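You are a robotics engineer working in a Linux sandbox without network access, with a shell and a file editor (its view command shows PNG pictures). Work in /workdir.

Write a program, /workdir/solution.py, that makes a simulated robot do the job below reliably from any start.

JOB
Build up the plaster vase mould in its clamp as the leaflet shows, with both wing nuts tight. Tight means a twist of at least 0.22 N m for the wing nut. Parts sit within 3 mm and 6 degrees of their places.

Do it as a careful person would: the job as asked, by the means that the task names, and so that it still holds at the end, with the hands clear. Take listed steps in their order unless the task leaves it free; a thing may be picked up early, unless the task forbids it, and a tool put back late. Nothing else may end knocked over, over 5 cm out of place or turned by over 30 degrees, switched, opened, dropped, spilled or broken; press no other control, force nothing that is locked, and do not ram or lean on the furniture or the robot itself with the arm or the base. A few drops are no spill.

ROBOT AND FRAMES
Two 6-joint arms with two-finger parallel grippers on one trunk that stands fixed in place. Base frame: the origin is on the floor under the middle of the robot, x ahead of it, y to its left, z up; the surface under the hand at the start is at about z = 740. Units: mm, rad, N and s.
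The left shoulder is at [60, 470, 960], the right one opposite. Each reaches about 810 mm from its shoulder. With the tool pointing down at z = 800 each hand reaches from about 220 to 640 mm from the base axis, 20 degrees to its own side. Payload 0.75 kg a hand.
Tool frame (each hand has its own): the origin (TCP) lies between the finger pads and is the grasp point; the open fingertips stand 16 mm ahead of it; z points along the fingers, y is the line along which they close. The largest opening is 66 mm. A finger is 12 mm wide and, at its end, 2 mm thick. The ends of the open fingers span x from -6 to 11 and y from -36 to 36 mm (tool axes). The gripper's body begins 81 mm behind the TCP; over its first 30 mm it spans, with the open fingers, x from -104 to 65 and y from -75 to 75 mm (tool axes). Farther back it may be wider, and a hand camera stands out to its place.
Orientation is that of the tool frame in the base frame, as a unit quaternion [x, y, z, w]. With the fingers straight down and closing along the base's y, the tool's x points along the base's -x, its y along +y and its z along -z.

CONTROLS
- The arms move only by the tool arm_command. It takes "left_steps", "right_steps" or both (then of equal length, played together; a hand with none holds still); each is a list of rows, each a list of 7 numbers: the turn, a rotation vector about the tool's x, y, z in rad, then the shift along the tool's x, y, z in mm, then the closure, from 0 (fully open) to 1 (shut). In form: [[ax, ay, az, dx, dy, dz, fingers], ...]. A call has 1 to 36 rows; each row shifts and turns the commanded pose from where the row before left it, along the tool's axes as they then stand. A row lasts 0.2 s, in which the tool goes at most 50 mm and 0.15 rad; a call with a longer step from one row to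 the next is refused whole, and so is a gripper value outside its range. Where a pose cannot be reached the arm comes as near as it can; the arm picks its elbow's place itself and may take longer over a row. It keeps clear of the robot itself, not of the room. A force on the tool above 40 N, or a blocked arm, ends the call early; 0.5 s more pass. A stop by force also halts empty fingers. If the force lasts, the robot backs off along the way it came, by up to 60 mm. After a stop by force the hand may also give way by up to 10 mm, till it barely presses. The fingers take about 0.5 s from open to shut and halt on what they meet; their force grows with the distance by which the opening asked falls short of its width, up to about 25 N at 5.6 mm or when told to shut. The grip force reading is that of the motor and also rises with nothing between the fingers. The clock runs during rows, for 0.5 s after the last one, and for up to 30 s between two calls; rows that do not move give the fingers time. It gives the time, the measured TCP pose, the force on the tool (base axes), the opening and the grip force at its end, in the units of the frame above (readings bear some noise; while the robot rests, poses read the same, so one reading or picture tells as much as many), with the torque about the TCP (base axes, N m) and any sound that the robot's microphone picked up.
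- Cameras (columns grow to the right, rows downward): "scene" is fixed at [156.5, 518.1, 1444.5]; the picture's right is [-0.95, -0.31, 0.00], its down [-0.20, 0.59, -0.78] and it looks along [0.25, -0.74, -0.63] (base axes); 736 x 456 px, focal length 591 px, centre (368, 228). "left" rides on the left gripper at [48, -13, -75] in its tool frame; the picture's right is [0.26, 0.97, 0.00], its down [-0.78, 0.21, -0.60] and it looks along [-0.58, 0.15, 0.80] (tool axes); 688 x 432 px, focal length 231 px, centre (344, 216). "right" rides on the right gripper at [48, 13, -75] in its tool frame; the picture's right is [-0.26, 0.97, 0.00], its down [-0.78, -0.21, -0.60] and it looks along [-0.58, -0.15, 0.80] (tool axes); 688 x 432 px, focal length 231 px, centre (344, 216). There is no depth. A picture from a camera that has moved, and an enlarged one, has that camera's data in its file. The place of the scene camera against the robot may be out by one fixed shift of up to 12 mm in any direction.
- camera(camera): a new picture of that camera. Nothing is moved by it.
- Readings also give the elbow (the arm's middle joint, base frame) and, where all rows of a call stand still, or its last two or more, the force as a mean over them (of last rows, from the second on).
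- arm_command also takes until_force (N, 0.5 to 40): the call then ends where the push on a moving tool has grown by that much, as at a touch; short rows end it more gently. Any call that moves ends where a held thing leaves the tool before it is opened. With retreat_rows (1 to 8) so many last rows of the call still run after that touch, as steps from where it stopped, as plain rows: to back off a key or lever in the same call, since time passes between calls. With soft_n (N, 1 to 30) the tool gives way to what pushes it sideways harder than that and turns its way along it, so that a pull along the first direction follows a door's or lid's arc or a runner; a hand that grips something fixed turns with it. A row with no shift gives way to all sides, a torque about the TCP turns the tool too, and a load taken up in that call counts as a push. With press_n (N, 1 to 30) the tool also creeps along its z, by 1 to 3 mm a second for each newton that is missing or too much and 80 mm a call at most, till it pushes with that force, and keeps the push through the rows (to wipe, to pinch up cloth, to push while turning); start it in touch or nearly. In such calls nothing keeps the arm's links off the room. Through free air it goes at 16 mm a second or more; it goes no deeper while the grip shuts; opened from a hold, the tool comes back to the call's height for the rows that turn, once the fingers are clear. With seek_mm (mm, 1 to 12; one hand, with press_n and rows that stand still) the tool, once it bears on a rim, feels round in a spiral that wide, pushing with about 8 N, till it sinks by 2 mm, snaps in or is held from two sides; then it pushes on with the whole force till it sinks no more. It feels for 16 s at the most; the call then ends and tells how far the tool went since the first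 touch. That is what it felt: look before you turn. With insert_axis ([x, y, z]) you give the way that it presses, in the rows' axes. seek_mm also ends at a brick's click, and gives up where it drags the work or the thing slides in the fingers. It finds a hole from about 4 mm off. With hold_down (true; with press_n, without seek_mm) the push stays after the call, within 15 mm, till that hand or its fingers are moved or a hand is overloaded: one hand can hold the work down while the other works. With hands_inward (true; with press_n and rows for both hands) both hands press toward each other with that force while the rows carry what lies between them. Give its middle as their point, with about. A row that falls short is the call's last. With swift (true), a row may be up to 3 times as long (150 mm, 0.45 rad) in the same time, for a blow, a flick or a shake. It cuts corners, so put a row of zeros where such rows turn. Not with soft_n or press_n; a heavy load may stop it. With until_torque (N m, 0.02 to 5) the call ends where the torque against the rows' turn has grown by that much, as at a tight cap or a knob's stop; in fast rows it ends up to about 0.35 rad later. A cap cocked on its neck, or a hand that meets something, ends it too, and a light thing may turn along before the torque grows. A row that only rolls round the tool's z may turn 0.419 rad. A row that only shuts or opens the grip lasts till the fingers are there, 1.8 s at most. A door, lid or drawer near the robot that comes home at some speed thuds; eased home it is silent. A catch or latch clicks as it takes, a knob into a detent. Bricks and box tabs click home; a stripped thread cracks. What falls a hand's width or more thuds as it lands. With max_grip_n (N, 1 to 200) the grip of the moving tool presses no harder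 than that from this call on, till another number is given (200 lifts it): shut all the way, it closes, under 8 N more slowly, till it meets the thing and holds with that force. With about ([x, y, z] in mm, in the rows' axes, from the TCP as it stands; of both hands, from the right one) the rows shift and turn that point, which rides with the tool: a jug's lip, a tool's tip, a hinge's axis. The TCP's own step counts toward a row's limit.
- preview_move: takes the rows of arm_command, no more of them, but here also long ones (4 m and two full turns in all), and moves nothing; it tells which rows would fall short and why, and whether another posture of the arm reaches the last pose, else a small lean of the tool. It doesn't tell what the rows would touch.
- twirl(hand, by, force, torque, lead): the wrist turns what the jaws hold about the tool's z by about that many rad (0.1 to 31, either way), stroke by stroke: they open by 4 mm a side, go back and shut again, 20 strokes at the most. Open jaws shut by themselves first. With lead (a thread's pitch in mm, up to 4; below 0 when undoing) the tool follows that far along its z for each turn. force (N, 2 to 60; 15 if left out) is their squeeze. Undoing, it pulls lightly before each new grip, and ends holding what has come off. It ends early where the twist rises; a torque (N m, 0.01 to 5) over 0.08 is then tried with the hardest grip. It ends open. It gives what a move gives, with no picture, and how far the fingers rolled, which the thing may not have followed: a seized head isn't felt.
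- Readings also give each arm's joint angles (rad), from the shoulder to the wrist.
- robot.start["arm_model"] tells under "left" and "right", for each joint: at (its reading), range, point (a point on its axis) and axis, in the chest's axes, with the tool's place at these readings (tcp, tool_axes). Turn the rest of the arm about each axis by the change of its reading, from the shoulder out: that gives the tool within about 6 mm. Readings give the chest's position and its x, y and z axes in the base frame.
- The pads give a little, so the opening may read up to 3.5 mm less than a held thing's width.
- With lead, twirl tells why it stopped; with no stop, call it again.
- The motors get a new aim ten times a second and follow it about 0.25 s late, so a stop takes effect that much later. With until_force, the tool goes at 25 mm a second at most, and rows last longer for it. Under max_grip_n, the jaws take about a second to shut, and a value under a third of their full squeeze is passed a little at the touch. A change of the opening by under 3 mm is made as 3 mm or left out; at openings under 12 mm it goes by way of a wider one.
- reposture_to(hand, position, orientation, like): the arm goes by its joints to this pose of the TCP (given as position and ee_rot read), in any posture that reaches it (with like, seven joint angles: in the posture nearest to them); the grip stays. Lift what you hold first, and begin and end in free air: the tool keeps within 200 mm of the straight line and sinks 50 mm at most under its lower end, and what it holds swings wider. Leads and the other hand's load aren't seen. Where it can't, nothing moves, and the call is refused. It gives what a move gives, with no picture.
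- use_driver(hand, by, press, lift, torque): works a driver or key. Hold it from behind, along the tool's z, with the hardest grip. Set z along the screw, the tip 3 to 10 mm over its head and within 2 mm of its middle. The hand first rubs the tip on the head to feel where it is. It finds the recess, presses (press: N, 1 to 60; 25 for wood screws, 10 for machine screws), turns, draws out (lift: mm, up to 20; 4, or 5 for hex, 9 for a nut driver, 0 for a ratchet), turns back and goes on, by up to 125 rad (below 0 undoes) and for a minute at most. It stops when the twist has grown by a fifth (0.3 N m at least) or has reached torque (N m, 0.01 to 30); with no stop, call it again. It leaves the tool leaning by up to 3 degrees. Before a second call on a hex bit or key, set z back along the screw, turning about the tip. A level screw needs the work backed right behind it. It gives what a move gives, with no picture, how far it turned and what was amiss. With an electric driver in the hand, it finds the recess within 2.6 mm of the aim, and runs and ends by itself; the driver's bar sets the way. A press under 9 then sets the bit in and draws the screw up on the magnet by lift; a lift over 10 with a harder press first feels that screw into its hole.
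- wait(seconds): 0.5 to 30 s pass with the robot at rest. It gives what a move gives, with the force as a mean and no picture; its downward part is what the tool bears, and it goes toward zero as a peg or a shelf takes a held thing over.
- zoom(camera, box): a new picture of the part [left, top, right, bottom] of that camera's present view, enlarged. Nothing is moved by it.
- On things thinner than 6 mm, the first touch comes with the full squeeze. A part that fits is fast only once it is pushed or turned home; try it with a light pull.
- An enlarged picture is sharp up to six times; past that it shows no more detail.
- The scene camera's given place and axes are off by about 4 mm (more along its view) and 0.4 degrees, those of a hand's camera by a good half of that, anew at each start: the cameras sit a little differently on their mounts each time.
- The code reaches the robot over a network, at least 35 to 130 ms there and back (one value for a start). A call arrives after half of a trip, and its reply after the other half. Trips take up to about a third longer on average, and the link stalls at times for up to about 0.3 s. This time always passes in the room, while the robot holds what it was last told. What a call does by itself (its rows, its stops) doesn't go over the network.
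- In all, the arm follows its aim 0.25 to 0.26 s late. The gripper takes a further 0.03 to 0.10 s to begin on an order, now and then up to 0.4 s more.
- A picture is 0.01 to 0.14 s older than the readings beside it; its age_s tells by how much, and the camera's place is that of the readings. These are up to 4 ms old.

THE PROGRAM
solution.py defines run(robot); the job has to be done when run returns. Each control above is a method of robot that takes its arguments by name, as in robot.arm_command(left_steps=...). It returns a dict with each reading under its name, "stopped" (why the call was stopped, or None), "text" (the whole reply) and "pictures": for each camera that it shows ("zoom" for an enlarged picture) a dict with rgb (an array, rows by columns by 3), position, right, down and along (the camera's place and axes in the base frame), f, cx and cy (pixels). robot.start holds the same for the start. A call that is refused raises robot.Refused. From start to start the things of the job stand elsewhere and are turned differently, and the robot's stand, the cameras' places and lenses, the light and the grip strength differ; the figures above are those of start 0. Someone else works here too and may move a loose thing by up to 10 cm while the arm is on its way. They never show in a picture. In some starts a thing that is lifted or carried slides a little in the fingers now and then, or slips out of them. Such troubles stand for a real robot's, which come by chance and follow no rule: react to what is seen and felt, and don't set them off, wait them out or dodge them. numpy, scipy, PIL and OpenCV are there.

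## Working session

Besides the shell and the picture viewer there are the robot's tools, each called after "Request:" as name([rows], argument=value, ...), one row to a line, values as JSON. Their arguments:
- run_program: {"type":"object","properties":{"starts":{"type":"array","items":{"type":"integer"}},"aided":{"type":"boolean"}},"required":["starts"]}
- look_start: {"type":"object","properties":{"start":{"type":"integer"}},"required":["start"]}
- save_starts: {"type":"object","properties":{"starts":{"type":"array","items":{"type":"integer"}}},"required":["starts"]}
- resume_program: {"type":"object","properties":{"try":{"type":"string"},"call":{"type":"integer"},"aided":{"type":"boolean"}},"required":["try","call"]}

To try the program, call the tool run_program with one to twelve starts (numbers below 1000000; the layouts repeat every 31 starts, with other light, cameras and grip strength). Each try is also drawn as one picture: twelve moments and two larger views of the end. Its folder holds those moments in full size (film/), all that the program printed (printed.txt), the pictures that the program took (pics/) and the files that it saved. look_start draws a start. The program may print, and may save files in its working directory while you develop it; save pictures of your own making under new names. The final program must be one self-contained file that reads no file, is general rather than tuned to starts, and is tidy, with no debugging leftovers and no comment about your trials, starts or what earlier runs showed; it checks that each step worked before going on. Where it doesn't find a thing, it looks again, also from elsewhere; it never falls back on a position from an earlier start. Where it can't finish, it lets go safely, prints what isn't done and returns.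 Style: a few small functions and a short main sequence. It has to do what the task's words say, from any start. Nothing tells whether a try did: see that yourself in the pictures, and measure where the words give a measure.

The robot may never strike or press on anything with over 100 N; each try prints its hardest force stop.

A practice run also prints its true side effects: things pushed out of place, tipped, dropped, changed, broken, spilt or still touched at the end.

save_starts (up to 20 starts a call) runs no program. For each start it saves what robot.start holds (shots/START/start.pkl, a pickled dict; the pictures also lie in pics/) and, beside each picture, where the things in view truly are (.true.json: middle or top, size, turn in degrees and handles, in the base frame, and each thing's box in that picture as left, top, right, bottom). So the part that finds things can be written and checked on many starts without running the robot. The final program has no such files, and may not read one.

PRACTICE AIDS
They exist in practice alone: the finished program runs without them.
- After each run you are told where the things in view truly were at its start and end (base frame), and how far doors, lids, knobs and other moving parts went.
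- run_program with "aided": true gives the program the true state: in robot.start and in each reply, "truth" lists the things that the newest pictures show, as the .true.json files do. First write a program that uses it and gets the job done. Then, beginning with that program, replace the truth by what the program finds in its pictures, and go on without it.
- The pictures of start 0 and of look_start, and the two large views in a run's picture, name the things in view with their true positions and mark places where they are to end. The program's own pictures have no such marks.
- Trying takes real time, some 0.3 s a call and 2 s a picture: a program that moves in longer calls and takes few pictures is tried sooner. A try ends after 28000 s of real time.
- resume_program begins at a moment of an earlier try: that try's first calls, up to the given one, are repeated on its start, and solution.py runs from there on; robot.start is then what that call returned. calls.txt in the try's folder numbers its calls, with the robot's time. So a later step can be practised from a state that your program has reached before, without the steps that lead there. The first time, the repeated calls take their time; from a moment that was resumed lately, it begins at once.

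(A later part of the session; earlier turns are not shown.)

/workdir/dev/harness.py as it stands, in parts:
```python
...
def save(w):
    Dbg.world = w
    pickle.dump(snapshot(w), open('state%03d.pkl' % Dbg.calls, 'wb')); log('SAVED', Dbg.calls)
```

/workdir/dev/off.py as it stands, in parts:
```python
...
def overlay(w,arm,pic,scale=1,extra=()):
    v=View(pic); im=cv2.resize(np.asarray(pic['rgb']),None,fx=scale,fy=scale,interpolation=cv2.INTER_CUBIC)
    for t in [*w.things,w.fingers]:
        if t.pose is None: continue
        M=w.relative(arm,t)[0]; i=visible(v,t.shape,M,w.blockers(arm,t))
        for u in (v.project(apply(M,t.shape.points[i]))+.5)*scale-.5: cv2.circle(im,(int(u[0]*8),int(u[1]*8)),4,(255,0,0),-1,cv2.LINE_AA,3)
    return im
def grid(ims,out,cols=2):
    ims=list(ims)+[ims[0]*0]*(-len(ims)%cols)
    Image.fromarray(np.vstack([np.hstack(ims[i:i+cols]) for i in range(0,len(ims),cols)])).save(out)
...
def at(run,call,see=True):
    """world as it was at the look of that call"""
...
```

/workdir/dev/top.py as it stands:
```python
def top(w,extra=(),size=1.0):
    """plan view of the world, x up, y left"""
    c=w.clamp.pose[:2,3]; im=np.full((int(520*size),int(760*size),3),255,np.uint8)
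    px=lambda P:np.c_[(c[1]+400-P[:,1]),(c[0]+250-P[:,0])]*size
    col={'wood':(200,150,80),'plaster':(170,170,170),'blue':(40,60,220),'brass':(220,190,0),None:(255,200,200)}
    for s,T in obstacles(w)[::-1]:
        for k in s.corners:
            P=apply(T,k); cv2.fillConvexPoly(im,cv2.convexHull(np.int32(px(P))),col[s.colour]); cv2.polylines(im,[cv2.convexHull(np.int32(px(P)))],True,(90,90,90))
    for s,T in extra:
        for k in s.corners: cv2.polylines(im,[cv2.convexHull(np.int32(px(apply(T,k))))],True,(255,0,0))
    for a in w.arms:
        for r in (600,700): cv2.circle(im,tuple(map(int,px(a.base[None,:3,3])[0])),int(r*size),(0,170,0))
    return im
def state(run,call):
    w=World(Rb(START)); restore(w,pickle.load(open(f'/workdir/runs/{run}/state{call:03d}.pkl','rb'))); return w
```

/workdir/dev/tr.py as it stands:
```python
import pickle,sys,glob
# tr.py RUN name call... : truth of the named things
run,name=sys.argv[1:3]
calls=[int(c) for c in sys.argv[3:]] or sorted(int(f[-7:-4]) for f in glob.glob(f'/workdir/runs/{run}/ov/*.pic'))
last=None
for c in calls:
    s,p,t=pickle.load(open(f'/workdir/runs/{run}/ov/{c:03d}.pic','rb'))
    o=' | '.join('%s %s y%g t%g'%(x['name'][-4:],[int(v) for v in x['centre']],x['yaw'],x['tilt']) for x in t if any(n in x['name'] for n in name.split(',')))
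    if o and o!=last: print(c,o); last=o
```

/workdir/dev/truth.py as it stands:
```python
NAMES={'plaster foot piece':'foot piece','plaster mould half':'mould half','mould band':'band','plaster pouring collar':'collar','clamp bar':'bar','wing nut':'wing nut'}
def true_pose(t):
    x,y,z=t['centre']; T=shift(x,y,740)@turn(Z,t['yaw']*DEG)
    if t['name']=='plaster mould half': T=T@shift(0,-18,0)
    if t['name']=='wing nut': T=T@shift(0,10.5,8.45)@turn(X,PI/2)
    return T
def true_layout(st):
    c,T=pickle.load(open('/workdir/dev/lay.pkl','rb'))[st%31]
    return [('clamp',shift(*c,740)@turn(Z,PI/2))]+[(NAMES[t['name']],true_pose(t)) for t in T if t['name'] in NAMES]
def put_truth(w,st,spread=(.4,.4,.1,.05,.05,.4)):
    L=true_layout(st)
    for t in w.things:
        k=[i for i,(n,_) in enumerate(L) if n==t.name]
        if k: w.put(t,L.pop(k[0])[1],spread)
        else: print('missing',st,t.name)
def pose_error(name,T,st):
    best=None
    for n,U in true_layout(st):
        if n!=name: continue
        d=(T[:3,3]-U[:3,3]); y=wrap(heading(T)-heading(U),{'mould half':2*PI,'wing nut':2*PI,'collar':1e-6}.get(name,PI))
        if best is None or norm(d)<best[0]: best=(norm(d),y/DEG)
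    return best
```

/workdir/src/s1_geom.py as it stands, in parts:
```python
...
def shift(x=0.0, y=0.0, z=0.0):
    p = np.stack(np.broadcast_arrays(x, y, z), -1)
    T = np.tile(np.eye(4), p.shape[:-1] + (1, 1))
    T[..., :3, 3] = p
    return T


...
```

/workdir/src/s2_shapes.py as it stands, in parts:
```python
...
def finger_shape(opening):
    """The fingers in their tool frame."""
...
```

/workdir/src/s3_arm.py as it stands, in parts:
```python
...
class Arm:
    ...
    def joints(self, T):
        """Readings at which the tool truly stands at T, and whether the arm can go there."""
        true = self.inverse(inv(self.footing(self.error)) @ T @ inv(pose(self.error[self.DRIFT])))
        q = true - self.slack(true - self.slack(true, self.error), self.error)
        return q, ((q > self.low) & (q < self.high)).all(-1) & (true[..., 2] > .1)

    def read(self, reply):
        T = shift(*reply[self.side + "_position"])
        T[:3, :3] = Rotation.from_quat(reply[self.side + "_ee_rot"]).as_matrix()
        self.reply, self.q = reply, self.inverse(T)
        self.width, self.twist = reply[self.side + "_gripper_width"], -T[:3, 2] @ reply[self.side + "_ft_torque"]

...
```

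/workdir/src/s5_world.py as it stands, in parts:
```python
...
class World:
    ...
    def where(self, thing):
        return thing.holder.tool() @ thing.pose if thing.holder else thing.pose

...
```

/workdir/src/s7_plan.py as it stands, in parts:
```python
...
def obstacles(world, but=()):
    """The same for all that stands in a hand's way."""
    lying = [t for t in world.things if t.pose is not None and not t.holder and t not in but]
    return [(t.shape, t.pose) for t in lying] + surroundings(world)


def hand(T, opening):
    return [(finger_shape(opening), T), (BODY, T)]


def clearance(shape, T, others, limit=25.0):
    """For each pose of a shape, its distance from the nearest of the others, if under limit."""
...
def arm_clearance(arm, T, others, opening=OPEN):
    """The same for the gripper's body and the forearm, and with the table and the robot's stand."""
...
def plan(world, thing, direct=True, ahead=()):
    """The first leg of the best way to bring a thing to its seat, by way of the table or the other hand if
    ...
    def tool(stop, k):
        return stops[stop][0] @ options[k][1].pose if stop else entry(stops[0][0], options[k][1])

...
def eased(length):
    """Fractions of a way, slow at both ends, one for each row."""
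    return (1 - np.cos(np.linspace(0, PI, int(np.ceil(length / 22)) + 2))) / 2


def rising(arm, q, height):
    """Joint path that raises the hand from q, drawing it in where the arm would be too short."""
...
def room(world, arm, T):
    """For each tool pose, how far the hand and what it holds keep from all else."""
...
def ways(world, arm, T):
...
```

```bash
cd /workdir && export OMP_NUM_THREADS=1 OPENBLAS_NUM_THREADS=1; awk '$1>=284 && $1<=363' runs/034_start34/log.txt | grep -v " look \|travel\|SAVED" | cut -c1-150; python3 dev/tr.py 034_start34 collar,"clamp bar" | awk '$1>=284 && $1<=370'
```

```text
284   check_hold 0.4 [ -1.6  -0.1 130.   -0.8   0.9 -29.9]
285   move  miss [-0.7 -1.5 -5.   0.2  0.4  0.2] F [-2.9  3.8  0.6]
289   trim True [ 0.5  0.1 -0.7  0.1 -0.3  0.3]
290   check_hold 0.2 [ -0.1   1.6 121.2   0.    0.3 -30.5]
292   sink 10.7 [ -0.3   2.  110.3   0.4   0.2 -30.4] F [-2.1  2.3  1. ]
293   check_hold 0.2 [ -0.1   2.2 110.2   0.4   0.2 -30.7]
294   move touch miss [-0.9  0.8  1.9  0.2  0.7  0.2] F [ 11.5 -10.   -2. ]
298   trim True [-0.   0.6 -0.4  0.   0.6 -0.1]
301   sink 4.9 [ -1.6   0.3 109.9  -1.1   0.2 -29.8] F [-5.8  8.6  4.6]
302   check_hold 0.2 [ -1.5   0.3 109.9  -1.2   0.3 -30.1]
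302 LEAVE_IN_PLACE [ -1.5   0.3 109.9  -1.2   0.3 -30.1][483.7 -80.3 872.5] t1639
303   grip 64.1 -> 64.0 0.1N [483.6 -80.5 872.8]
304   move  miss [ 0.5 -0.5  3.6 -0.1  0.3  0.2] F [ 0.1 -0.2 -5.4]
304   leave_in_place ba[-0.2  1.1 81.  -0.1 -0.3 -0.3] fo[  0.1   0.6  17.9  -0.1  -0.  179.6] mo[-0.   1.9 36.1  0.3  0.1 -0.5] mo[ -0.3   0.7  36.2 
307   inspect collar [ -2.1  -0.  108.6  -0.1   0.  -30.2] [1.9 0.1 0.1 0. ] s0.91
307   sits collar True [1.9 0.1 0.1 0. ]
307 BRING bar t1659
307   plan right goal final w46 lean 11 t1659
307 PICK right bar w46 lean 12 tw final at [   3.6  173.5   -0.     0.     0.3 -177.3] t1659
313   move  miss [ 1.6  0.5  1.9  0.6 -0.3 -0.1] F [0.8 0.3 2.4]
315   move  miss [ 0.2  0.8  0.9 -0.1 -0.2 -0.1] F [0.3 0.9 4. ]
315   trim True [ 0.2  0.8  0.9 -0.1 -0.2 -0.1]
316   move  miss [-0.2  0.6  2.1  0.2 -0.1  0.3] F [-1.1 -1.7  1.4]
317   grip 0 -> 45.1 32.9N [313.  -76.6 756.6]
318   move  miss [ 1.8  1.7  4.   0.4 -0.4  0.3] F [ 2.   2.7 -5.2]
319   check_hold 1.0 [   1.9  175.3   26.1   -0.6    0.7 -177.7]
319   pick in hand vs plan [-1.  -0.1  2.8  0.3  0.3  0.3]
319   plan right goal final w46 lean 12 t1697
319 INSERT  t1697
319 CARRY  t1697
322   check_hold 0.9 [  1.5  -0.6 223.3  -0.2   0.4  -0.8]
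324   check_hold 0.1 [ -0.2   0.9 175.2   0.1   0.7   0.3]
325   move  miss [-0.4 -0.2 -0.8 -0.  -0.1  0.1] F [12.2  9.8  0.4]
326   check_hold 0.2 [  0.4  -0.3 173.1  -0.1  -0.3  -0.1]
327   move  miss [-1.2  1.9  0.9  0.2  0.1  0. ] F [11.8  8.7  0.2]
333   trim False [ 1.7  1.8  0.8 -0.  -0.7 -0.1]
334   check_hold 0.1 [ -1.3   1.2 165.9   0.4  -0.3   0.2]
340   trim False [ 0.8 -0.4 -0.7 -0.5 -0.1 -0.1]
341   check_hold 0.1 [  0.3   0.6 167.1  -0.1  -0.6   0.1]
347   trim True [ 0.2 -0.2  0.1 -0.2 -0.4 -0.2]
348   check_hold 0.1 [  0.4  -0.4 166.3   0.   -0.5   0.2]
350   sink 12.8 [ -0.9   0.9 152.4   1.    0.1   0.2] F [-8.5 -7.1 -1.4]
351   check_hold 0.3 [ -0.8   0.8 152.5   1.1  -0.    0.1]
352   move touch miss [ 0.2 -0.6  3.1 -0.1  0.2 -0.1] F [8.8 6.2 4.6]
356   trim True [-0.3 -0.5  0.4  0.1  0.5  0.2]
358   sink 4.1 [  1.2  -0.6 138.5  -0.8   0.1  -0. ] F [ 0.6 -0.5  3.8]
359   check_hold 0.2 [  1.2  -0.3 138.8  -0.8   0.3   0. ]
359 LEAVE_IN_PLACE [  1.2  -0.3 138.8  -0.8   0.3   0. ][486.2 -88.2 895.6] t1784
360   grip 57.1 -> 57.0 0.0N [486.9 -88.2 895.4]
361   move  miss [-1.7 -0.9 -1.2 -0.4  0.6  0.4] F [ 1.3  0.1 -4. ]
361   leave_in_place ba[  1.2  -0.3 138.8  -0.8   0.3   0. ] ba[-0.9  0.8 81.4 -0.  -0.3 -0.6] fo[ -0.2   0.4  18.   -0.   -0.1 179.7] mo[-0.7  1.8 36
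363   inspect bar [  1.5   0.9 138.6  -0.1  -0.1   0.1] [1.8 0.1 0.1 0.1] s1.00
363   sits bar True [1.8 0.1 0.1 0.1]
363 BRING wing nut t1806
363   plan left air give w11 lean 45 t1817
363 PICK left wing nut w11 lean 0 tw give at [ 91.5 116.2   8.1  87.9 -24.3 -24.2] t1817
284 llar [490, -82, 884] y159 t2 |  bar [317, -77, 747] y-87 t0
290 llar [488, -81, 876] y159 t1 |  bar [317, -77, 747] y-87 t0
293 llar [488, -81, 864] y159 t0 |  bar [317, -77, 747] y-87 t0
302 llar [489, -82, 864] y160 t2 |  bar [317, -77, 747] y-87 t0
307 llar [489, -82, 863] y160 t0 |  bar [317, -77, 747] y-87 t0
319 llar [489, -82, 863] y160 t0 |  bar [315, -78, 773] y-88 t1
322 llar [489, -82, 863] y160 t0 |  bar [491, -79, 970] y89 t0
324 llar [489, -82, 863] y160 t0 |  bar [489, -81, 922] y90 t1
326 llar [489, -82, 863] y160 t0 |  bar [490, -80, 920] y90 t0
334 llar [489, -82, 863] y160 t0 |  bar [489, -82, 913] y90 t1
341 llar [489, -82, 863] y160 t0 |  bar [489, -80, 914] y90 t1
348 llar [489, -82, 863] y160 t0 |  bar [490, -80, 913] y90 t1
351 llar [489, -82, 863] y160 t0 |  bar [489, -81, 899] y90 t1
359 llar [489, -82, 863] y160 t0 |  bar [490, -79, 885] y90 t1
363 llar [487, -82, 863] y161 t0 |  bar [489, -79, 885] y90 t0
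```

```bash
cd /workdir && export OMP_NUM_THREADS=1 OPENBLAS_NUM_THREADS=1; awk '$1>=122 && $1<=290' runs/034_start49/log.txt | grep -v " look \|travel\|SAVED\|trim True\|move  miss" | cut -c1-190; python3 dev/tr.py 034_start49 half | awk '$1>=122 && $1<=290'
```

```text
122   inspect foot piece [  -1.     1.    18.1   -0.    -0.  -179.9] [1.5 0.1 0.  0.1] s0.70
122   sits foot piece True [1.5 0.1 0.  0.1]
122   plan left table wide w37 lean 29 t908
122 BRING mould half t908
122   plan left table wide w37 lean 29 t913
122 PICK left mould half w37 lean 29 tw wide at [ 224.  -110.7    0.     0.    -0.3   50.1] t913
133   grip 0 -> 36.6 20.9N [545.1  68.1 817.9]
135   check_hold 2.6 [ 225.6 -107.7   18.5   -0.5   -1.3   49. ]
135   pick in hand vs plan [-1.8 -0.9  1.7 -0.6  0.6 -0.8]
135   plan left table wide w37 lean 29 t958
135 SET_DOWN  t958
135 CARRY  t958
137   check_hold 0.2 [186.4 -73.6  70.4  -0.2  -0.3   0. ]
139   check_hold 0.1 [184.7 -72.3  33.7  -0.4   0.4  -0.4]
141   sink 7.9 [186.4 -67.9   0.4   0.5  -0.6  -0.5] F [-8.7  8.2  1.8]
142   grip 48.6 -> 48.6 0.1N [484.9  39.8 817.4]
144   plan left table wide w37 lean 17 t1006
144 PICK left mould half w37 lean 17 tw wide at [186.  -68.6   0.1   0.   -0.1  -0.4] t1006
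152   grip 0 -> 36.6 21.0N [485.4  42.5 817.6]
154   check_hold 0.7 [187.9 -66.2  17.5   0.6  -0.5  -0.8]
154   pick in hand vs plan [-1.4  0.  -0.5 -0.1  0.7 -0. ]
154   plan left table wide w37 lean 17 t1049
154 SET_DOWN  t1049
154 CARRY  t1049
156   check_hold 0.2 [182.6 -74.4  38.3  -0.8   0.6 -29.6]
158   sink 11.3 [186.3 -69.    0.4   0.4  -0.2 -30.5] F [-1.3  1.   1.7]
159   grip 48.6 -> 48.6 0.1N [481.4  53.5 818.8]
161   plan right table wide w37 lean 36 t1078
161 PICK right mould half w37 lean 36 tw wide at [185.8 -69.4   0.2   0.   -0.  -30.8] t1078
174   grip 0 -> 36.9 20.8N [498.6  81.  816.2]
176   check_hold 4.7 [180.1 -66.3   1.8   0.8   1.7 -28.1]
176   pick in hand vs plan [ 2.  -1.2  2.5 -0.3 -0.7  2.4]
176   plan right table wide w37 lean 35 t1120
176 SET_DOWN  t1120
176 CARRY  t1120
177 STOPPED arm_command stopped in row 5 (right hand): the force on the tool passed its limit at 40 N (the readings are from after the stop); the commanded pose is now the measured one
178 STOPPED arm_command stopped in row 5 (right hand): the force on the tool passed its limit at 40 N (the readings are from after the stop); the commanded pose is now the measured one
178 TROUBLE the right arm was stopped: stopped in row 5 (right hand): the force on the tool passed its limit at 40 N (the readings are from after the stop); the commanded pose is now the mea
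178   plan right table wide w37 lean 35 t1148
178 SET_DOWN  t1148
178 CARRY  t1148
179 STOPPED arm_command stopped in row 6 (right hand): the force on the tool passed its limit at 40 N (the readings are from after the stop); the commanded pose is now the measured one
180 STOPPED arm_command stopped in row 6 (right hand): the force on the tool passed its limit at 40 N (the readings are from after the stop); the commanded pose is now the measured one
180 TROUBLE the right arm was stopped: stopped in row 6 (right hand): the force on the tool passed its limit at 40 N (the readings are from after the stop); the commanded pose is now the mea
180   plan right table wide w37 lean 35 t1167
180 SET_DOWN  t1167
180 CARRY  t1167
184   check_hold 27.5 [-182.1  -18.9  226.    21.2   12.8 -177.2]
184 TROUBLE the mould half has slid in the fingers
184   plan right table wide w37 lean 47 t1194
184 SET_DOWN  t1194
184 CARRY  t1194
187   check_hold 7.9 [-195.5  -75.2   74.9   -6.1    1.7  179.9]
190   check_hold None [-196.7  -74.9   36.7    4.7   -1.4 -178.9]
197   sink 10.1 [-193.4  -81.8    5.9   -0.6    4.   179.4] F [ 3.8  4.6 27.6]
198   grip 45.6 -> 45.6 0.0N [ 517.3 -341.1  779. ]
200   search mould half 0.29 
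200   search mould half 0.50 {'fallen': True}
200   locate mould half True [-155.9  -80.3    5.4   27.6   -4.6 -153.9]
200 SURVEY  t1249
219   search mould half 0.26 
219   search mould half 0.48 {'fallen': True}
219   locate mould half True [-255.4  -50.2   43.   122.5   -8.3  121.7]
219   find_leaflet [164. -59.   0.   0.   0.   0.]
219   plan right table shift w37 lean 48 t1369
219 PICK right mould half w37 lean 42 tw shift at [-255.4  -50.2   43.   122.5   -8.3  121.7] t1369
229   grip 0 -> 36.9 21.4N [ 513.6 -316.5  764.7]
231   check_hold 1.0 [-256.5  -48.    66.2  122.6   -8.8  123.6]
231 DRAW_OUT  t1414
232   pick in hand vs plan [-1.2 -0.1 -1.1  0.1  1.  -0.4]
232   plan right table shift w37 lean 46 t1425
232 SET_DOWN  t1425
232 CARRY  t1425
235   check_hold 0.6 [-195.6    5.5  164.3   -0.7   -0.7   59.4]
237   check_hold 0.3 [-191.7    5.    29.6   -0.6   -0.4   60.6]
239   sink 8.7 [-197.3    7.4   -0.2    1.    -0.    60.1] F [-5.7 -3.8  2.9]
240   grip 48.9 -> 48.9 0.1N [ 437.6 -352.2  810.9]
242   plan right goal wide w37 lean 0 t1473
242 PICK right mould half w37 lean 0 tw wide at [-196.5    6.2    0.     0.1   -0.1   59.7] t1473
250   grip 0 -> 36.6 21.3N [ 437.4 -351.   817.1]
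252   check_hold 1.7 [-198.8   10.    24.1    1.2    0.5   59.2]
252   pick in hand vs plan [-1.   1.  -0.4  0.8  0.4 -0.6]
252   plan right goal wide w37 lean 0 t1500
252 INSERT  t1500
252 CARRY  t1500
255   check_hold 0.6 [ -9.6  -3.1 197.    0.7  -0.6 178.7]
257   check_hold 0.4 [   1.    -6.5   68.4    0.3    1.2 -179.6]
259   check_hold 0.2 [  -0.4   -3.7   49.7    0.2   -0.8 -179.9]
266   trim False [ 0.9 -1.  -0.1 -0.2  0.  -0.3]
267   check_hold 0.1 [   2.6   -2.9   50.1    1.5   -1.2 -179.6]
270   sink 12.4 [   4.3   -3.8   46.5    1.7   -1.4 -179.5] F [-7.1 -5.   6.1]
271   check_hold 2.6 [   2.8   -3.1   46.9   -0.8   -0.7 -179.4]
272   move touch miss [ 0.7 -0.2  0.6  0.1 -0.2  0. ] F [-0.5  0.1 -7.3]
274   check_hold 0.3 [  1.4  -5.3  56.5  -1.1   1.3 179.8]
277   check_hold 0.1 [  1.2  -3.8  50.8  -1.4   1.1 179.7]
278   sink 13.1 [ -1.7   2.   39.4   0.5  -1.1 179.9] F [-7.7 -6.  -2.1]
279   check_hold 0.4 [ -1.5   1.7  38.9   0.2  -1.  179.9]
280   move touch miss [-0.7  1.1  1.6  0.5  0.2  0.1] F [10.2  9.2 -3.5]
283   sink 3.1 [  -0.9    1.6   36.    -0.9   -0.1 -179.7] F [3.5 0.9 5.8]
284   check_hold 0.1 [  -0.9    1.8   36.3   -0.8    0.  -179.7]
284 LEAVE_IN_PLACE [  -0.9    1.8   36.3   -0.8    0.  -179.7][ 452.2 -110.9  853.6] t1580
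285   grip 48.6 -> 48.6 0.1N [ 451.7 -110.5  853.2]
286   leave_in_place fo[ -1.    1.   18.1  -0.    0.6 180. ] mo[  -0.9    1.8   36.3   -0.8    0.  -179.7]
288   inspect mould half [  -0.8    1.1   36.1    0.1   -0.3 -179.7] [0.5 0.1 0.2 0.3] s0.88
288   sits mould half True [0.5 0.1 0.2 0.3]
288 BRING mould half t1593
288   plan right goal wide w37 lean 18 t1597
288 PICK right mould half w37 lean 18 tw wide at [ 178.3   59.9    0.2    0.2    0.1 -174.9] t1597
135 half [536, 80, 798] y139 t1 | half [398, 50, 780] y-85 t0
137 half [495, 56, 850] y90 t0 | half [398, 50, 780] y-85 t0
139 half [494, 55, 814] y90 t1 | half [398, 50, 780] y-85 t0
144 half [491, 56, 780] y89 t0 | half [398, 50, 780] y-85 t0
154 half [489, 58, 798] y89 t1 | half [398, 50, 780] y-85 t0
156 half [498, 62, 818] y60 t1 | half [398, 50, 780] y-85 t0
161 half [494, 65, 780] y59 t0 | half [398, 50, 780] y-85 t0
176 half [491, 59, 782] y62 t2 | half [398, 50, 780] y-85 t0
183 half [482, -344, 981] y-89 t37 | half [398, 50, 780] y-85 t0
184 half [482, -345, 981] y-89 t37 | half [398, 50, 780] y-85 t0
186 half [535, -352, 839] y-99 t50 | half [398, 50, 780] y-85 t0
189 half [535, -353, 800] y-99 t51 | half [398, 50, 780] y-85 t0
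200 half [513, -348, 784] y78 t90 | half [398, 50, 780] y-85 t0
231 half [511, -350, 806] y15 t90 | half [398, 50, 780] y-85 t0
235 half [424, -343, 943] y149 t1 | half [398, 50, 780] y-85 t0
237 half [426, -337, 810] y151 t1 | half [398, 50, 780] y-85 t0
242 half [425, -342, 780] y150 t0 | half [398, 50, 780] y-85 t0
252 half [421, -343, 805] y149 t0 | half [398, 50, 780] y-85 t0
255 half [461, -140, 977] y-91 t1 | half [398, 50, 780] y-85 t0
257 half [465, -129, 848] y-90 t1 | half [398, 50, 780] y-85 t0
259 half [461, -131, 830] y-90 t0 | half [398, 50, 780] y-85 t0
267 half [460, -128, 830] y-90 t1 | half [398, 50, 780] y-85 t0
271 half [461, -127, 827] y-90 t1 | half [398, 50, 780] y-85 t0
274 half [463, -129, 837] y-90 t1 | half [398, 50, 780] y-85 t0
277 half [461, -130, 831] y-90 t1 | half [398, 50, 780] y-85 t0
279 half [457, -132, 819] y-90 t0 | half [398, 50, 780] y-85 t0
284 half [456, -131, 816] y-90 t1 | half [398, 50, 780] y-85 t0
288 half [457, -131, 816] y-90 t0 | half [398, 50, 780] y-85 t0
```

```bash
cd /workdir && export OMP_NUM_THREADS=1 OPENBLAS_NUM_THREADS=1; awk '$1>=161 && $1<=198' runs/034_start49/log.txt | cut -c1-170; awk '$1+0>=172 && $1+0<=183' runs/034_start49/calls.txt | cut -c1-400; cat > /tmp/t.py <<'E'
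exec(open('/workdir/dev/off.py').read())
ims=[]
for c in (176,183,184,186,187,189):
    try: w,arm,pic=at('034_start49',c)
    except Exception as e: print(c,e); continue
    print(c,arm.q,arm.aim,arm.error[:10],arm.width); ims.append(overlay(w,arm,pic,.7))
grid(ims,'/tmp/a.png',3)
E
python3 /tmp/t.py
```

```text
161 look l mo97 mo97 wi77 cl96 ba98 dtool [-0.   0.2  0.3  0.  -0.   0. ] 
161   plan right table wide w37 lean 36 t1078
161 PICK right mould half w37 lean 36 tw wide at [185.8 -69.4   0.2   0.   -0.  -30.8] t1078
163   travel [ 3.9 -5.1 -2.6  1.8  1.3 -0.3]
165   travel [ 3.1 -1.7  9.7  0.6 -0.6 -0.1]
166 look r mo96 dtool [0.2 0.2 0.4 0.1 0.  0. ] 
167   move  miss [ 1.4 -0.6  4.6  0.5 -0.2 -0.2] F [2.7 3.6 2.9]
168 look r mo96 dtool [-0.   0.   0.2 -0.  -0.   0. ] 
169   move  miss [ 1.7  2.6  5.4  0.8 -0.5 -0.1] F [-11.  -12.4   1.3]
172   trim True [ 1.5 -0.8  0.3 -0.2 -0.4 -0.1]
173   move  miss [-0.8  0.2  2.6  0.2 -0.  -0.2] F [ -9.3 -11.    1.5]
174   grip 0 -> 36.9 20.8N [498.6  81.  816.2]
175   move  miss [ 5.6  6.4 28.2  1.8 -1.4 -0.1] F [ 5.7  5.7 -8.7]
176 look r mo92 dtool [-0.  -0.  -0.1 -0.  -0.  -0. ] dheld[ 2.1 -2.2 -0.  -0.3 -0.5  2.6]
176   check_hold 4.7 [180.1 -66.3   1.8   0.8   1.7 -28.1]
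176   pick in hand vs plan [ 2.  -1.2  2.5 -0.3 -0.7  2.4]
176   plan right table wide w37 lean 35 t1120
176 SET_DOWN  t1120
176 CARRY  t1120
177 STOPPED arm_command stopped in row 5 (right hand): the force on the tool passed its limit at 40 N (the readings are from after the stop); the commanded pose is now th
178 STOPPED arm_command stopped in row 5 (right hand): the force on the tool passed its limit at 40 N (the readings are from after the stop); the commanded pose is now th
178 TROUBLE the right arm was stopped: stopped in row 5 (right hand): the force on the tool passed its limit at 40 N (the readings are from after the stop); the commanded
178   plan right table wide w37 lean 35 t1148
178 SET_DOWN  t1148
178 CARRY  t1148
179 STOPPED arm_command stopped in row 6 (right hand): the force on the tool passed its limit at 40 N (the readings are from after the stop); the commanded pose is now th
180 STOPPED arm_command stopped in row 6 (right hand): the force on the tool passed its limit at 40 N (the readings are from after the stop); the commanded pose is now th
180 TROUBLE the right arm was stopped: stopped in row 6 (right hand): the force on the tool passed its limit at 40 N (the readings are from after the stop); the commanded
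180   plan right table wide w37 lean 35 t1167
180 SET_DOWN  t1167
180 CARRY  t1167
183 look r mo!29 dtool [ 0.1  0.1 -0.4  0.   0.1  0. ] dheld[-0.  0.  0. -0. -0. -0.]
184 look r anew mo56 dtool [ 0.  0. -0. -0.  0. -0.] dheld[-12.5  -8.9  13.5  -7.8  12.3   2.2]
184   check_hold 27.5 [-182.1  -18.9  226.    21.2   12.8 -177.2]
184 TROUBLE the mould half has slid in the fingers
184   plan right table wide w37 lean 47 t1194
184 SET_DOWN  t1194
184 CARRY  t1194
186 look r mo53 dtool [ 0. -0. -0.  0.  0.  0.] dheld[0.1 0.2 0.1 0.2 0.  0.1]
187 look r anew mo58 dtool [ 0. -0. -0. -0. -0. -0.] dheld[1.7 0.1 1.8 0.4 3.4 0.2]
187   check_hold 7.9 [-195.5  -75.2   74.9   -6.1    1.7  179.9]
189 look r mo53 dtool [-0.  0. -0. -0. -0. -0.] dheld[-0.4 -0.2  0.7 -0.2 -0.1  0.3]
190 look r anew mo!47 dtool [ 0. -0. -0.  0.  0. -0.] dheld[ 0. -0.  0.  0. -0.  0.]
190   check_hold None [-196.7  -74.9   36.7    4.7   -1.4 -178.9]
191   travel [-3.   3.  -5.6  0.6  0.5 -0.3]
192   move  miss [ -6.9  -6.6 -24.   -0.    1.8  -1.1] F [-8.4  0.  23.4]
194   trim True [-3.3 -2.4 -1.1 -0.3  1.1  0.4]
197   sink 10.1 [-193.4  -81.8    5.9   -0.6    4.   179.4] F [ 3.8  4.6 27.6]
198   grip 45.6 -> 45.6 0.0N [ 517.3 -341.1  779. ]
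172 423.2 s arm_command
173 424.6 s arm_command
174 426.0 s arm_command
175 428.0 s arm_command
176 428.1 s camera
177 434.0 s arm_command
178 437.9 s arm_command
179 442.3 s arm_command
180 446.1 s arm_command
181 456.8 s arm_command
182 458.6 s arm_command
183 458.7 s camera
176 [ 0.9  1.3  0.4  0.2  0.8 -0.3] [ 0.9  1.3  0.4  0.2  0.8 -0.3] [ 0.  0. -0. -0.  0.  0. -0.  0.  0.  0.] 36.9
183 [ 0.5  0.7  0.9 -0.5  1.8  2. ] [ 0.5  0.6  0.9 -0.5  1.8  2. ] [ 0.  0. -0. -0.  0.  0. -0.  0.  0.  0.] 37.2
184 [ 0.5  0.7  0.9 -0.5  1.8  2. ] [ 0.5  0.6  0.9 -0.5  1.8  2. ] [ 0.  0. -0. -0.  0.  0. -0.  0.  0.  0.] 37.2
186 [ 0.5  1.   1.  -0.7  1.6  2.3] [ 0.5  1.   1.  -0.7  1.6  2.3] [ 0.  0. -0. -0.  0.  0. -0.  0.  0.  0.] 37.2
187 [ 0.5  1.   1.  -0.7  1.6  2.3] [ 0.5  1.   1.  -0.7  1.6  2.3] [ 0.  0. -0. -0.  0.  0. -0.  0.  0.  0.] 37.2
189 [ 0.5  1.   1.  -0.7  1.5  2.4] [ 0.5  1.1  1.  -0.7  1.5  2.4] [ 0.  0. -0. -0.  0.  0. -0.  0.  0.  0.] 37.2
```

View /tmp/a.png

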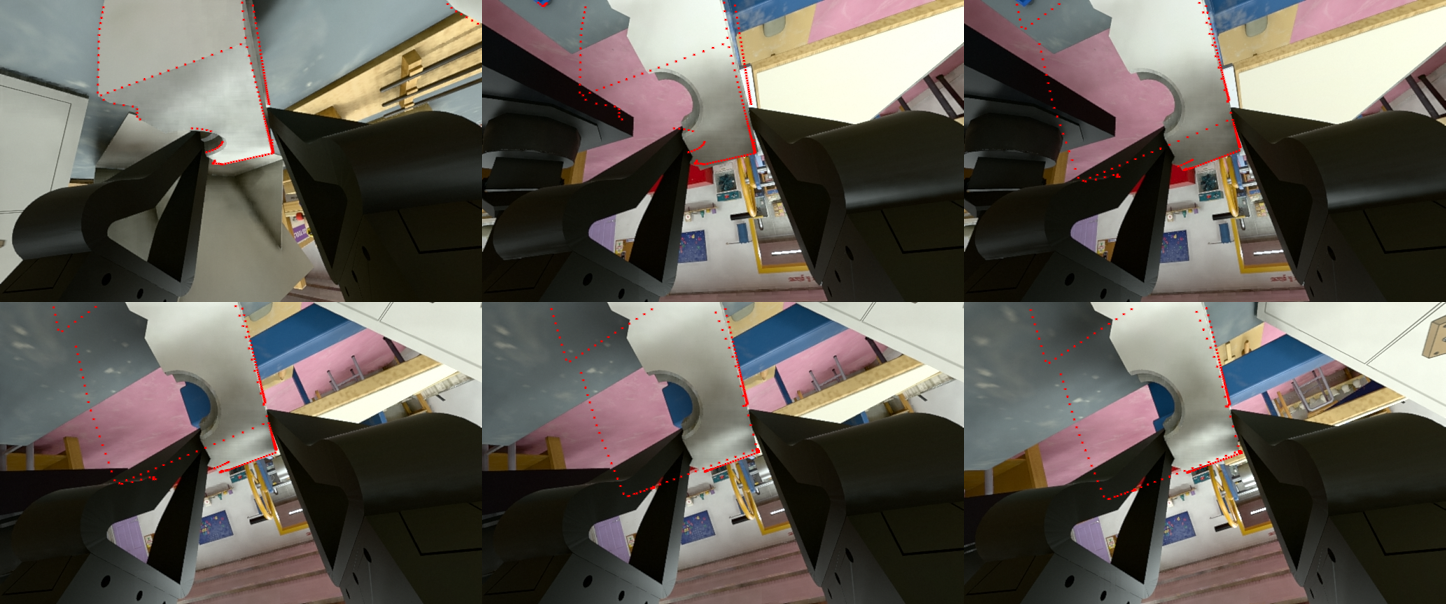

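```bash
cd /workdir && export OMP_NUM_THREADS=1 OPENBLAS_NUM_THREADS=1; cat > /tmp/t.py <<'E'
exec(open('/workdir/dev/off.py').read())
np.set_printoptions(precision=3,suppress=True,linewidth=200)
w,arm,pic=at('034_start49',174-6); print(arm.q,arm.aim,arm.sag)
w,arm,pic=at('034_start49',176)
print(arm.q,arm.aim,arm.sag,arm.way)
leg=plan(w,arm.held); print(leg.end[:3,3],leg.kind)
over,down=ways(w,arm,shift(z=30)@leg.end@inv(arm.held.pose))
P=np.array(over); T=arm.tool(P); r=room(w,arm,T)
for q,U,g in list(zip(P,T,r))[:14]: print(q,U[:3,3].round(),round(g))
E
python3 /tmp/t.py; ls runs/034_start49; cat runs/034_start49/printed.txt; grep -h "move  miss" -A0 runs/034_start49/log.txt | head -0; grep -h -A1 "grip 0 -> 3[67]" runs/034_start*/log.txt | grep "move" | cut -c1-80 | awk '{print}' | head -60
```

```text
[ 0.857  1.216  0.565  0.167  0.733 -0.292] [ 0.856  1.208  0.588  0.18   0.718 -0.295] [ 0.002 -0.023  0.015  0.008 -0.008  0.001]
[ 0.857  1.31   0.446  0.16   0.795 -0.282] [ 0.858  1.283  0.441  0.156  0.799 -0.279] [ 0.    -0.008  0.     0.     0.     0.   ] [ 0.476 -1.    -1.    -1.     1.     1.   ]
[ 468.695 -324.277  740.   ] table
[ 0.857  1.302  0.446  0.158  0.803 -0.28 ] [495.  77. 822.] 5
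[ 0.857  1.279  0.446  0.155  0.826 -0.275] [494.  76. 836.] 15
[ 0.857  1.244  0.446  0.15   0.861 -0.268] [494.  75. 857.] 15
[ 0.857  1.198  0.446  0.145  0.906 -0.259] [492.  72. 883.] 21
[ 0.857  1.148  0.446  0.139  0.956 -0.25 ] [489.  68. 913.] 19
[ 0.857  1.097  0.446  0.135  1.006 -0.242] [484.  62. 942.] 25
[ 0.857  1.05   0.446  0.131  1.052 -0.235] [480.  56. 968.] 25
[ 0.857  1.013  0.446  0.128  1.089 -0.229] [476.  51. 990.] 25
[ 0.857  0.989  0.446  0.127  1.113 -0.226] [ 473.   47. 1003.] 25
[ 0.857  0.98   0.446  0.126  1.122 -0.225] [ 472.   46. 1008.] 25
[ 0.856  0.979  0.447  0.125  1.124 -0.22 ] [ 472.   45. 1008.] 25
[ 0.854  0.977  0.45   0.12   1.129 -0.204] [ 473.   42. 1007.] 25
[ 0.85   0.974  0.455  0.113  1.137 -0.18 ] [ 474.   38. 1006.] 25
[ 0.844  0.97   0.461  0.103  1.149 -0.145] [ 477.   32. 1005.] 25
calls.txt
film
film.png
log.txt
ov
pics
printed.txt
solution.py
state022.pkl
state051.pkl
state122.pkl
state288.pkl
state331.pkl
state333.pkl
state362.pkl
state395.pkl
state424.pkl
state486.pkl
state601.pkl
state656.pkl
state793.pkl
state795.pkl
The mould is built up in its clamp and both wing nuts are tight.
 92   move  miss [ 3.6 -2.1 12.5 -0.6 -0.9  0.1] F [ 6.7 -6.2 -6.7]
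114   move  miss [ 1.6  5.3 10.3  1.3 -0.3  0.1] F [ 0.7  1.  -7.6]
166   move  miss [ 2.3 -1.8  9.  -0.7 -0.8  0.1] F [ 0.9 -2.2 -6.6]
188   move  miss [ 1.6  3.8 12.8  1.2 -0.6 -0. ] F [ 2.6  7.1 -7.7]
209   move  miss [ 2.9  0.2  5.   0.  -0.6 -0. ] F [-0.3  0.4 -6.9]
555   move  miss [ 1.6 -0.1  1.4  0.  -0.6  0.1] F [ 2.3  6.5 -5.1]
112   move  miss [ 3.   4.3 15.   1.4 -0.8 -0.2] F [-0.1  2.5 -7. ]
146   move  miss [ 4.7 -2.7 11.1 -0.4 -1.1 -0.1] F [-0.9 -0.6 -7.3]
168   move  miss [ 2.2  4.1 12.1  0.9 -0.6  0. ] F [ 1.3  4.  -6.4]
528   move  miss [ 2.1  1.   5.1  0.6 -0.4  0. ] F [ 5.   7.8 -5.6]
547   move  miss [ 1.5  3.2  6.6  0.8 -0.8  0.2] F [ 0.  -0.4 -5.1]
 74   move  miss [ 5.1 -3.5  9.3 -0.7 -1.2  0.1] F [-1.   1.1 -7.3]
 96   move  miss [ 3.5 -3.2  6.7 -0.7 -0.6  0.4] F [-0.8  0.4 -7.4]
118   move  miss [ 2.6 -2.9  6.5 -0.8 -0.7  0.4] F [-2.6  1.  -6.8]
148   move  miss [ 1.2 -0.5  1.2 -0.4  0.1  0.1] F [-1.3  0.5 -6.3]
114   move  miss [ 3.1 -2.8  7.1 -0.3 -0.8 -0.5] F [ 0.8 -0.4 -5.6]
145   move  miss [ 1.7 -1.9  1.8 -0.2 -0.2 -0.3] F [ 0.3  0.2 -7.6]
 66   move  miss [ 2.5 -2.1  6.4 -0.4 -0.6 -0.3] F [-0.6  1.  -7.7]
103   move  miss [ 5.1 -1.9  9.7 -0.3 -1.   0.4] F [-0.6 -0.9 -6.8]
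 77   move  miss [ 4.2 -3.1 12.4 -0.6 -1.1 -0.1] F [-0.4 -0.1 -7.1]
 97   move  miss [ 3.8 -1.5 11.9 -0.3 -1.   0.1] F [ 0.  -0.3 -7.3]
131   move  miss [ 2.5 -2.1  4.2 -0.7 -0.6  0.2] F [-0.4 -0.5 -9. ]
507   move  miss [ 2.1 -0.   3.9 -0.1 -0.  -0.3] F [ 8.9 -4.6 -5. ]
527   move  miss [ 0.9 -1.7  4.5 -0.1 -0.3 -0.4] F [-1.2  0.1 -5.7]
 35   move  miss [ 1.5  0.3  4.4  0.2 -0.5  0. ] F [-1.9 -0.8 -3.7]
113   move  miss [ 4.3 -1.4  8.  -0.6 -0.8  0.1] F [-1.2  1.1 -6.6]
137   move  miss [ 2.3  2.9  2.9  0.1 -0.4  0.2] F [-0.9 -2.  -7.1]
171   move  miss [ 4.2  4.8 12.1  1.3 -0.7 -0.2] F [ 2.6  3.3 -7.1]
556   move  miss [ 1.   0.3  2.5 -0.  -0.4  0.2] F [ 3.1  9.4 -5. ]
109   move  miss [ 4.  -2.5 15.5 -0.9 -1.3 -0.2] F [ 0.2 -0.3 -7.1]
140   move  miss [ 2.9 -2.7  9.  -0.7 -1.  -0.2] F [-1.   0.5 -7.6]
174   move  miss [ 3.5 -4.4  7.6 -0.9 -0.6 -0.3] F [-0.3  1.5 -6.3]
 31   move  miss [ 1.5  1.4  8.6  0.3 -0.9  0. ] F [ 3.6  1.9 -3.7]
133   move  miss [ 4.  -2.   8.5 -0.4 -0.7 -0. ] F [-0.8 -0.2 -7.5]
154   move  miss [ 1.8  5.6 14.   1.4 -0.6  0.1] F [ 0.4  1.7 -6.8]
194   move  miss [ 2.9  4.3 16.7  1.  -1.  -0. ] F [-0.8 -0.7 -6.6]
215   move  miss [ 6.7  3.4  8.6  0.5 -1.5 -0. ] F [-0.8  0.2 -7.6]
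 86   move  miss [ 4.1 -3.4  9.8 -1.  -1.1 -0.3] F [ 0.1 -0.5 -6.7]
103   move  miss [ 2.8 -1.3  6.1 -0.2 -0.8 -0.5] F [ 0.6 -0.1 -7.1]
137   move  miss [ 3.7 -2.4  6.1 -0.5 -1.1 -0.2] F [-0.2 -0.5 -6.9]
293   move  miss [-1.4 -1.4 -2.1 -0.   0.5 -0.2] F [ 5.5  1.3 -7. ]
314   move  miss [ 0.8  0.9  0.9 -0.1 -0.1  0.5] F [-0.2 -0.2 -5.2]
468   move  miss [ 0.6 -2.5  3.  -0.6 -0.3 -0. ] F [ 3.3 -5.8 -5.1]
486   move  miss [ 1.6 -0.5  2.6  0.  -0.5 -0.1] F [-0.3 -0.7 -5.7]
126   move  miss [ 2.3  6.1 15.2  1.6 -0.8  0.4] F [ 0.8  1.2 -7.5]
166   move  miss [ 4.2 -3.2 10.5 -1.  -0.7 -0.1] F [ 1.8 -0.3 -6.3]
189   move  miss [ 2.2  2.8 13.7  0.8 -0.9  0.1] F [ 5.5  8.6 -6.2]
209   move  miss [ 1.6  1.3  1.4  0.2 -0.1  0.4] F [ 0.5  0.4 -7.4]
565   move  miss [ 0.1  3.4  6.3  0.6 -0.3  0.5] F [ 3.3  9.1 -4.9]
584   move  miss [ 1.1  1.7  2.   0.5 -0.3  0.2] F [ 4.2  4.3 -4.7]
134   move  miss [ 3.2 -2.8 12.1 -0.8 -1.1  0. ] F [ 0.4 -0.1 -6.8]
153   move  miss [ 2.4 -3.9 12.2 -1.  -0.7 -0.1] F [-1.1  0.5 -6.3]
175   move  miss [ 5.6  6.4 28.2  1.8 -1.4 -0.1] F [ 5.7  5.7 -8.7]
230   move  miss [ 1.3  1.7  7.7  0.2 -0.5 -0. ] F [12.   7.2 -8. ]
251   move  miss [ 4.5  1.8  5.4  0.2 -0.6  0.1] F [-0.7  0.1 -8. ]
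296   move  miss [ 3.9  5.3 14.6  1.8 -0.6  0.3] F [ 0.2 -0.9 -7. ]
```

```bash
cd /workdir && export OMP_NUM_THREADS=1 OPENBLAS_NUM_THREADS=1; awk '$1>=88 && $1<=140' runs/034_start44/log.txt | grep -v " look \|SAVED\|trim True" | cut -c1-150; python3 dev/tr.py 034_start44 half | awk '$1>=88 && $1<=140'
```

```text
 88   inspect foot piece [ 0.9 -0.9 18.1 -0.  -0.1  0.1] [1.3 0.1 0.1 0.1] s0.77
 88   sits foot piece True [1.3 0.1 0.1 0.1]
 88   plan left table shift w37 lean 48 t829
 88 BRING mould half t829
 88   plan left table shift w37 lean 48 t840
 88 PICK left mould half w37 lean 48 tw shift at [  48.1 -122.     0.     0.5   -0.1  174.2] t840
 90   travel [ 5.   0.2 -2.9 -1.6  1.4  0.1]
 92   travel [ 7.3  7.6  9.4 -0.4 -0.9  0.6]
 94   move  miss [ 3.6  3.3  5.7 -0.1 -0.9  0.5] F [-1.2  0.5  2.9]
 96   move  miss [ 0.7 -0.4 -0.2 -0.5  0.1  0.5] F [-10.7   7.9   3.4]
 97   move  miss [-2.4 -1.  -1.4  0.   0.4 -0.1] F [-11.5   8.1   6. ]
 98   grip 0 -> 39.8 20.3N [585.9  -6.2 812.3]
 99   grip 66 -> 65.8 0.1N [585.2  -6.7 812.3]
100   move  miss [ 2.1 -1.6 12.6 -0.7 -1.1 -0.5] F [-1.   0.2 -3.9]
101 TROUBLE the fingers missed the mould half
101   plan left table shift w37 lean 38 t892
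101 PICK left mould half w37 lean 39 tw shift at [  45.9 -118.    -0.    -0.4   -0.1 -164.5] t892
102   travel [ 0.9  2.6 -3.7  0.8  0.2  0.3]
104   move  miss [ 0.3  0.2 -0.5 -0.  -0.2  0. ] F [-6.4  4.2  2.3]
106   move  miss [ 1.   1.5 -0.4 -0.  -0.   0.1] F [-12.5   7.4   1.5]
107   move  miss [ 1.8 -0.1  0.6 -0.1 -0.   0.4] F [-12.6   9.    2.9]
108   grip 0 -> 36.9 20.6N [576.3  36.7 811.9]
109   move  miss [ 4.  -2.5 15.5 -0.9 -1.3 -0.2] F [ 0.2 -0.3 -7.1]
110   check_hold 2.0 [  48.4 -114.4   15.3    1.9    0.6 -164.1]
110   pick in hand vs plan [0.4 0.7 0.2 0.5 0.1 0.7]
110   plan left table shift w37 lean 39 t932
110 SET_DOWN  t932
110 CARRY  t932
110 DRAW_OUT  t935
111   move  miss [-1.1  1.1 -4.4  0.2  0.5  0.1] F [11.6 -6.  -4.5]
111 DRAW_OUT  t949
112   move  miss [-0.2 -0.2 -0.7 -0.   0.   0.1] F [ 6.  -3.2 -5.4]
112 TROUBLE found no clear way for the left arm
112   plan left table shift w37 lean 39 t959
112 SET_DOWN  t959
112 CARRY  t959
112 DRAW_OUT  t963
113   move  miss [-0.1  0.7 -1.7  0.2  0.2  0. ] F [ 5.7 -3.1 -5.9]
113 DRAW_OUT  t977
114   move  miss [-0.8  0.3 -1.3 -0.1  0.1 -0. ] F [-1.8  0.8 -5.5]
114 TROUBLE found no clear way for the left arm
114   plan left table shift w37 lean 39 t991
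114 SET_DOWN  t991
114 CARRY  t991
114 DRAW_OUT  t994
115   move  miss [-0.2  0.3 -2.2  0.1  0.1  0. ] F [-6.3  3.6 -5.3]
115 DRAW_OUT  t1005
116   move  miss [-0.4  0.4 -1.8  0.   0.1  0.1] F [ 3.1 -0.4 -3.9]
116 TROUBLE found no clear way for the left arm
116   plan left table shift w37 lean 39 t1016
116 SET_DOWN  t1016
116 CARRY  t1016
116 DRAW_OUT  t1019
117   move  miss [-0.5  0.3 -1.8  0.1  0.1 -0.1] F [-1.6  1.8 -4.6]
117 DRAW_OUT  t1026
118   move  miss [-0.1 -0.1 -1.1 -0.2  0.   0.1] F [-5.8  2.6 -4. ]
118 TROUBLE found no clear way for the left arm
118   plan left table shift w37 lean 39 t1035
118 SET_DOWN  t1035
118 CARRY  t1035
118 DRAW_OUT  t1037
119   move  miss [-0.6  0.8 -2.3  0.2  0.1  0. ] F [-2.2  0.  -3.6]
119 DRAW_OUT  t1045
120   move  miss [-0.3  0.2 -1.   0.   0.  -0. ] F [ 0.4 -0.7 -3.7]
120 TROUBLE found no clear way for the left arm
120   plan left table shift w37 lean 39 t1055
120 SET_DOWN  t1055
120 CARRY  t1055
120 DRAW_OUT  t1060
121   move  miss [-0.1  0.4 -1.   0.1  0.1 -0. ] F [-0.5  0.9 -4.4]
121 DRAW_OUT  t1070
122   move  miss [ 0.1  1.4 -0.7  0.4  0.2  0.2] F [12.1 -7.4 -3.2]
125   travel [ 4.4 -1.1  3.2  0.2 -1.   0.5]
126   move  miss [ 3.   0.2  1.7  0.1 -0.4  0.4] F [-4.1  3.1  1.5]
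129   sink 7.4 [185.4 -65.    0.1   0.6   0.2 -90.4] F [-3.3  4.8  5.4]
130   grip 48.9 -> 48.9 0.0N [493.9 172.9 811.9]
131   move  miss [ 1.8 -1.   1.  -0.  -0.1  0.1] F [ 0.6  0.  -4.9]
132   plan left goal wide w37 lean 29 t1132
132 PICK left mould half w37 lean 30 tw wide at [181.5 -65.6  -0.1   0.   -0.1 -91.2] t1132
133   travel [ 1.3 -0.6 -0.1  0.1 -0.  -0.1]
135   move  miss [-3.1 -0.3 -2.6 -0.1  0.5 -0.3] F [ 1.6 -1.3  3.6]
137   move  miss [ 0.6  0.4 -0.1  0.1 -0.3  0.4] F [-5.5  4.2  1.9]
138   move  miss [ 1.4 -0.7  0.7  0.1 -0.1  0.1] F [-7.4  4.5  2.8]
139   grip 0 -> 36.7 21.3N [527.3 169.7 815.6]
140   move  miss [ 2.9 -2.7  9.  -0.7 -1.  -0.2] F [-1.   0.5 -7.6]
101 half [575, 21, 780] y-74 t0 | half [414, 200, 780] y-82 t0
110 half [572, 22, 795] y-74 t1 | half [414, 200, 780] y-82 t0
132 half [506, 172, 780] y0 t0 | half [414, 200, 780] y-82 t0
```

```bash
cd /workdir && export OMP_NUM_THREADS=1 OPENBLAS_NUM_THREADS=1; cat > /tmp/t.py <<'E'
exec(open('/workdir/dev/off.py').read()); exec(open('/workdir/dev/top.py').read())
np.set_printoptions(precision=2,suppress=True,linewidth=200)
w,arm,pic=at('034_start44',110)
leg=plan(w,arm.held); print(leg.end[:3,3],leg.kind, w.leaflet[:3,3])
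T=shift(z=30)@leg.end@inv(arm.held.pose); q=arm.joints(T)[0]; print(arm.q,q)
names=[t.name for t in w.things if not t.holder]+['leaf','fence']
def parts(T):
    out=[]
    for n,o in zip(names,obstacles(w)):
        for k,g in (('arm',arm_clearance(arm,T,[o],37)+5),('fing',clearance(finger_shape(37),T,[o])),('held',clearance(arm.held.shape,T@arm.held.pose,[o]))):
            if g.min()<6: out.append('%s-%s %.0f@%d'%(k,n,g.min(),g.argmin()))
    return out
for h in (0,40,80,130,190):
    for nm,qq in (('up',arm.q),('down',q)):
        P=rising(arm,qq,h); print(nm,h,room(w,arm,arm.tool(P)).round(),parts(arm.tool(P))[:4])
for i,j in ((40,40),(80,80),(130,80),(130,130),(190,190),(190,80)):
    a,b=rising(arm,arm.q,i)[-1],rising(arm,q,j)[-1]; P=a+(b-a)*eased(400)[:,None]; print(i,j,room(w,arm,arm.tool(P)).round(),parts(arm.tool(P))[:4])
Image.fromarray(top(w,hand(arm.tool(),37)+hand(T,37)+[(arm.held.shape,w.where(arm.held))])).save('/tmp/a.png')
E
python3 /tmp/t.py
```

```text
[515.9  154.54 740.  ] table [202. -63.   0.]
[-0.56  1.23  0.61 -0.6   0.92 -2.11] [-0.74  0.71  1.57  0.94  0.57  1.65]
up 0 [14. 14.] []
down 0 [25. 25.] []
up 40 [14. 13. 11.  9.] []
down 40 [25. 25. 25. 25.] []
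up 80 [14. 14. 12.  5. -2. -0.] ['arm-fence -2@4']
down 80 [25. 25. 25. 25. 25. 25.] []
up 130 [14. 15. 13.  6.  0. -4. -0.  2.] ['arm-fence -4@5']
down 130 [25. 25. 25. 25. 25. 25. 25. 25.] []
up 190 [14. 14. 15.  9.  1. -3. -0. 11. 19. 25. 25.] ['arm-fence -3@5']
down 190 [25. 25. 25. 25. 25. 25. 25. 25. 25. 25. 25.] []
40 40 [ 9.  9.  9.  7. 16. 24.  8. -4.  2.  6. 24. 23. 25. 25. 25. 25. 25. 25. 25. 25. 25.] ['arm-fence -4@7']
80 80 [ -0.   0.   1.   6.   7.  13.  -5. -14.  -8.   2.  25.  25.  25.  25.  25.  25.  25.  25.  25.  25.  25.] ['arm-fence -14@7']
130 80 [ 2.  4.  7. 13. 14.  7. -3.  2. 12. 22. 25. 25. 25. 25. 25. 25. 25. 25. 25. 25. 25.] ['arm-fence -3@6']
130 130 [ 2.  4.  7. 14. 13.  5.  5. 11. 25. 25. 25. 25. 25. 25. 25. 25. 25. 25. 25. 25. 25.] ['arm-fence 2@0']
190 190 [25. 25. 25. 25. 25. 25. 25. 23. 21. 24. 25. 25. 25. 25. 25. 25. 25. 25. 25. 25. 25.] []
190 80 [25. 25. 23. 22. 24. 25. 25. 22. 18. 17. 25. 25. 25. 25. 25. 25. 25. 25. 25. 25. 25.] []
```

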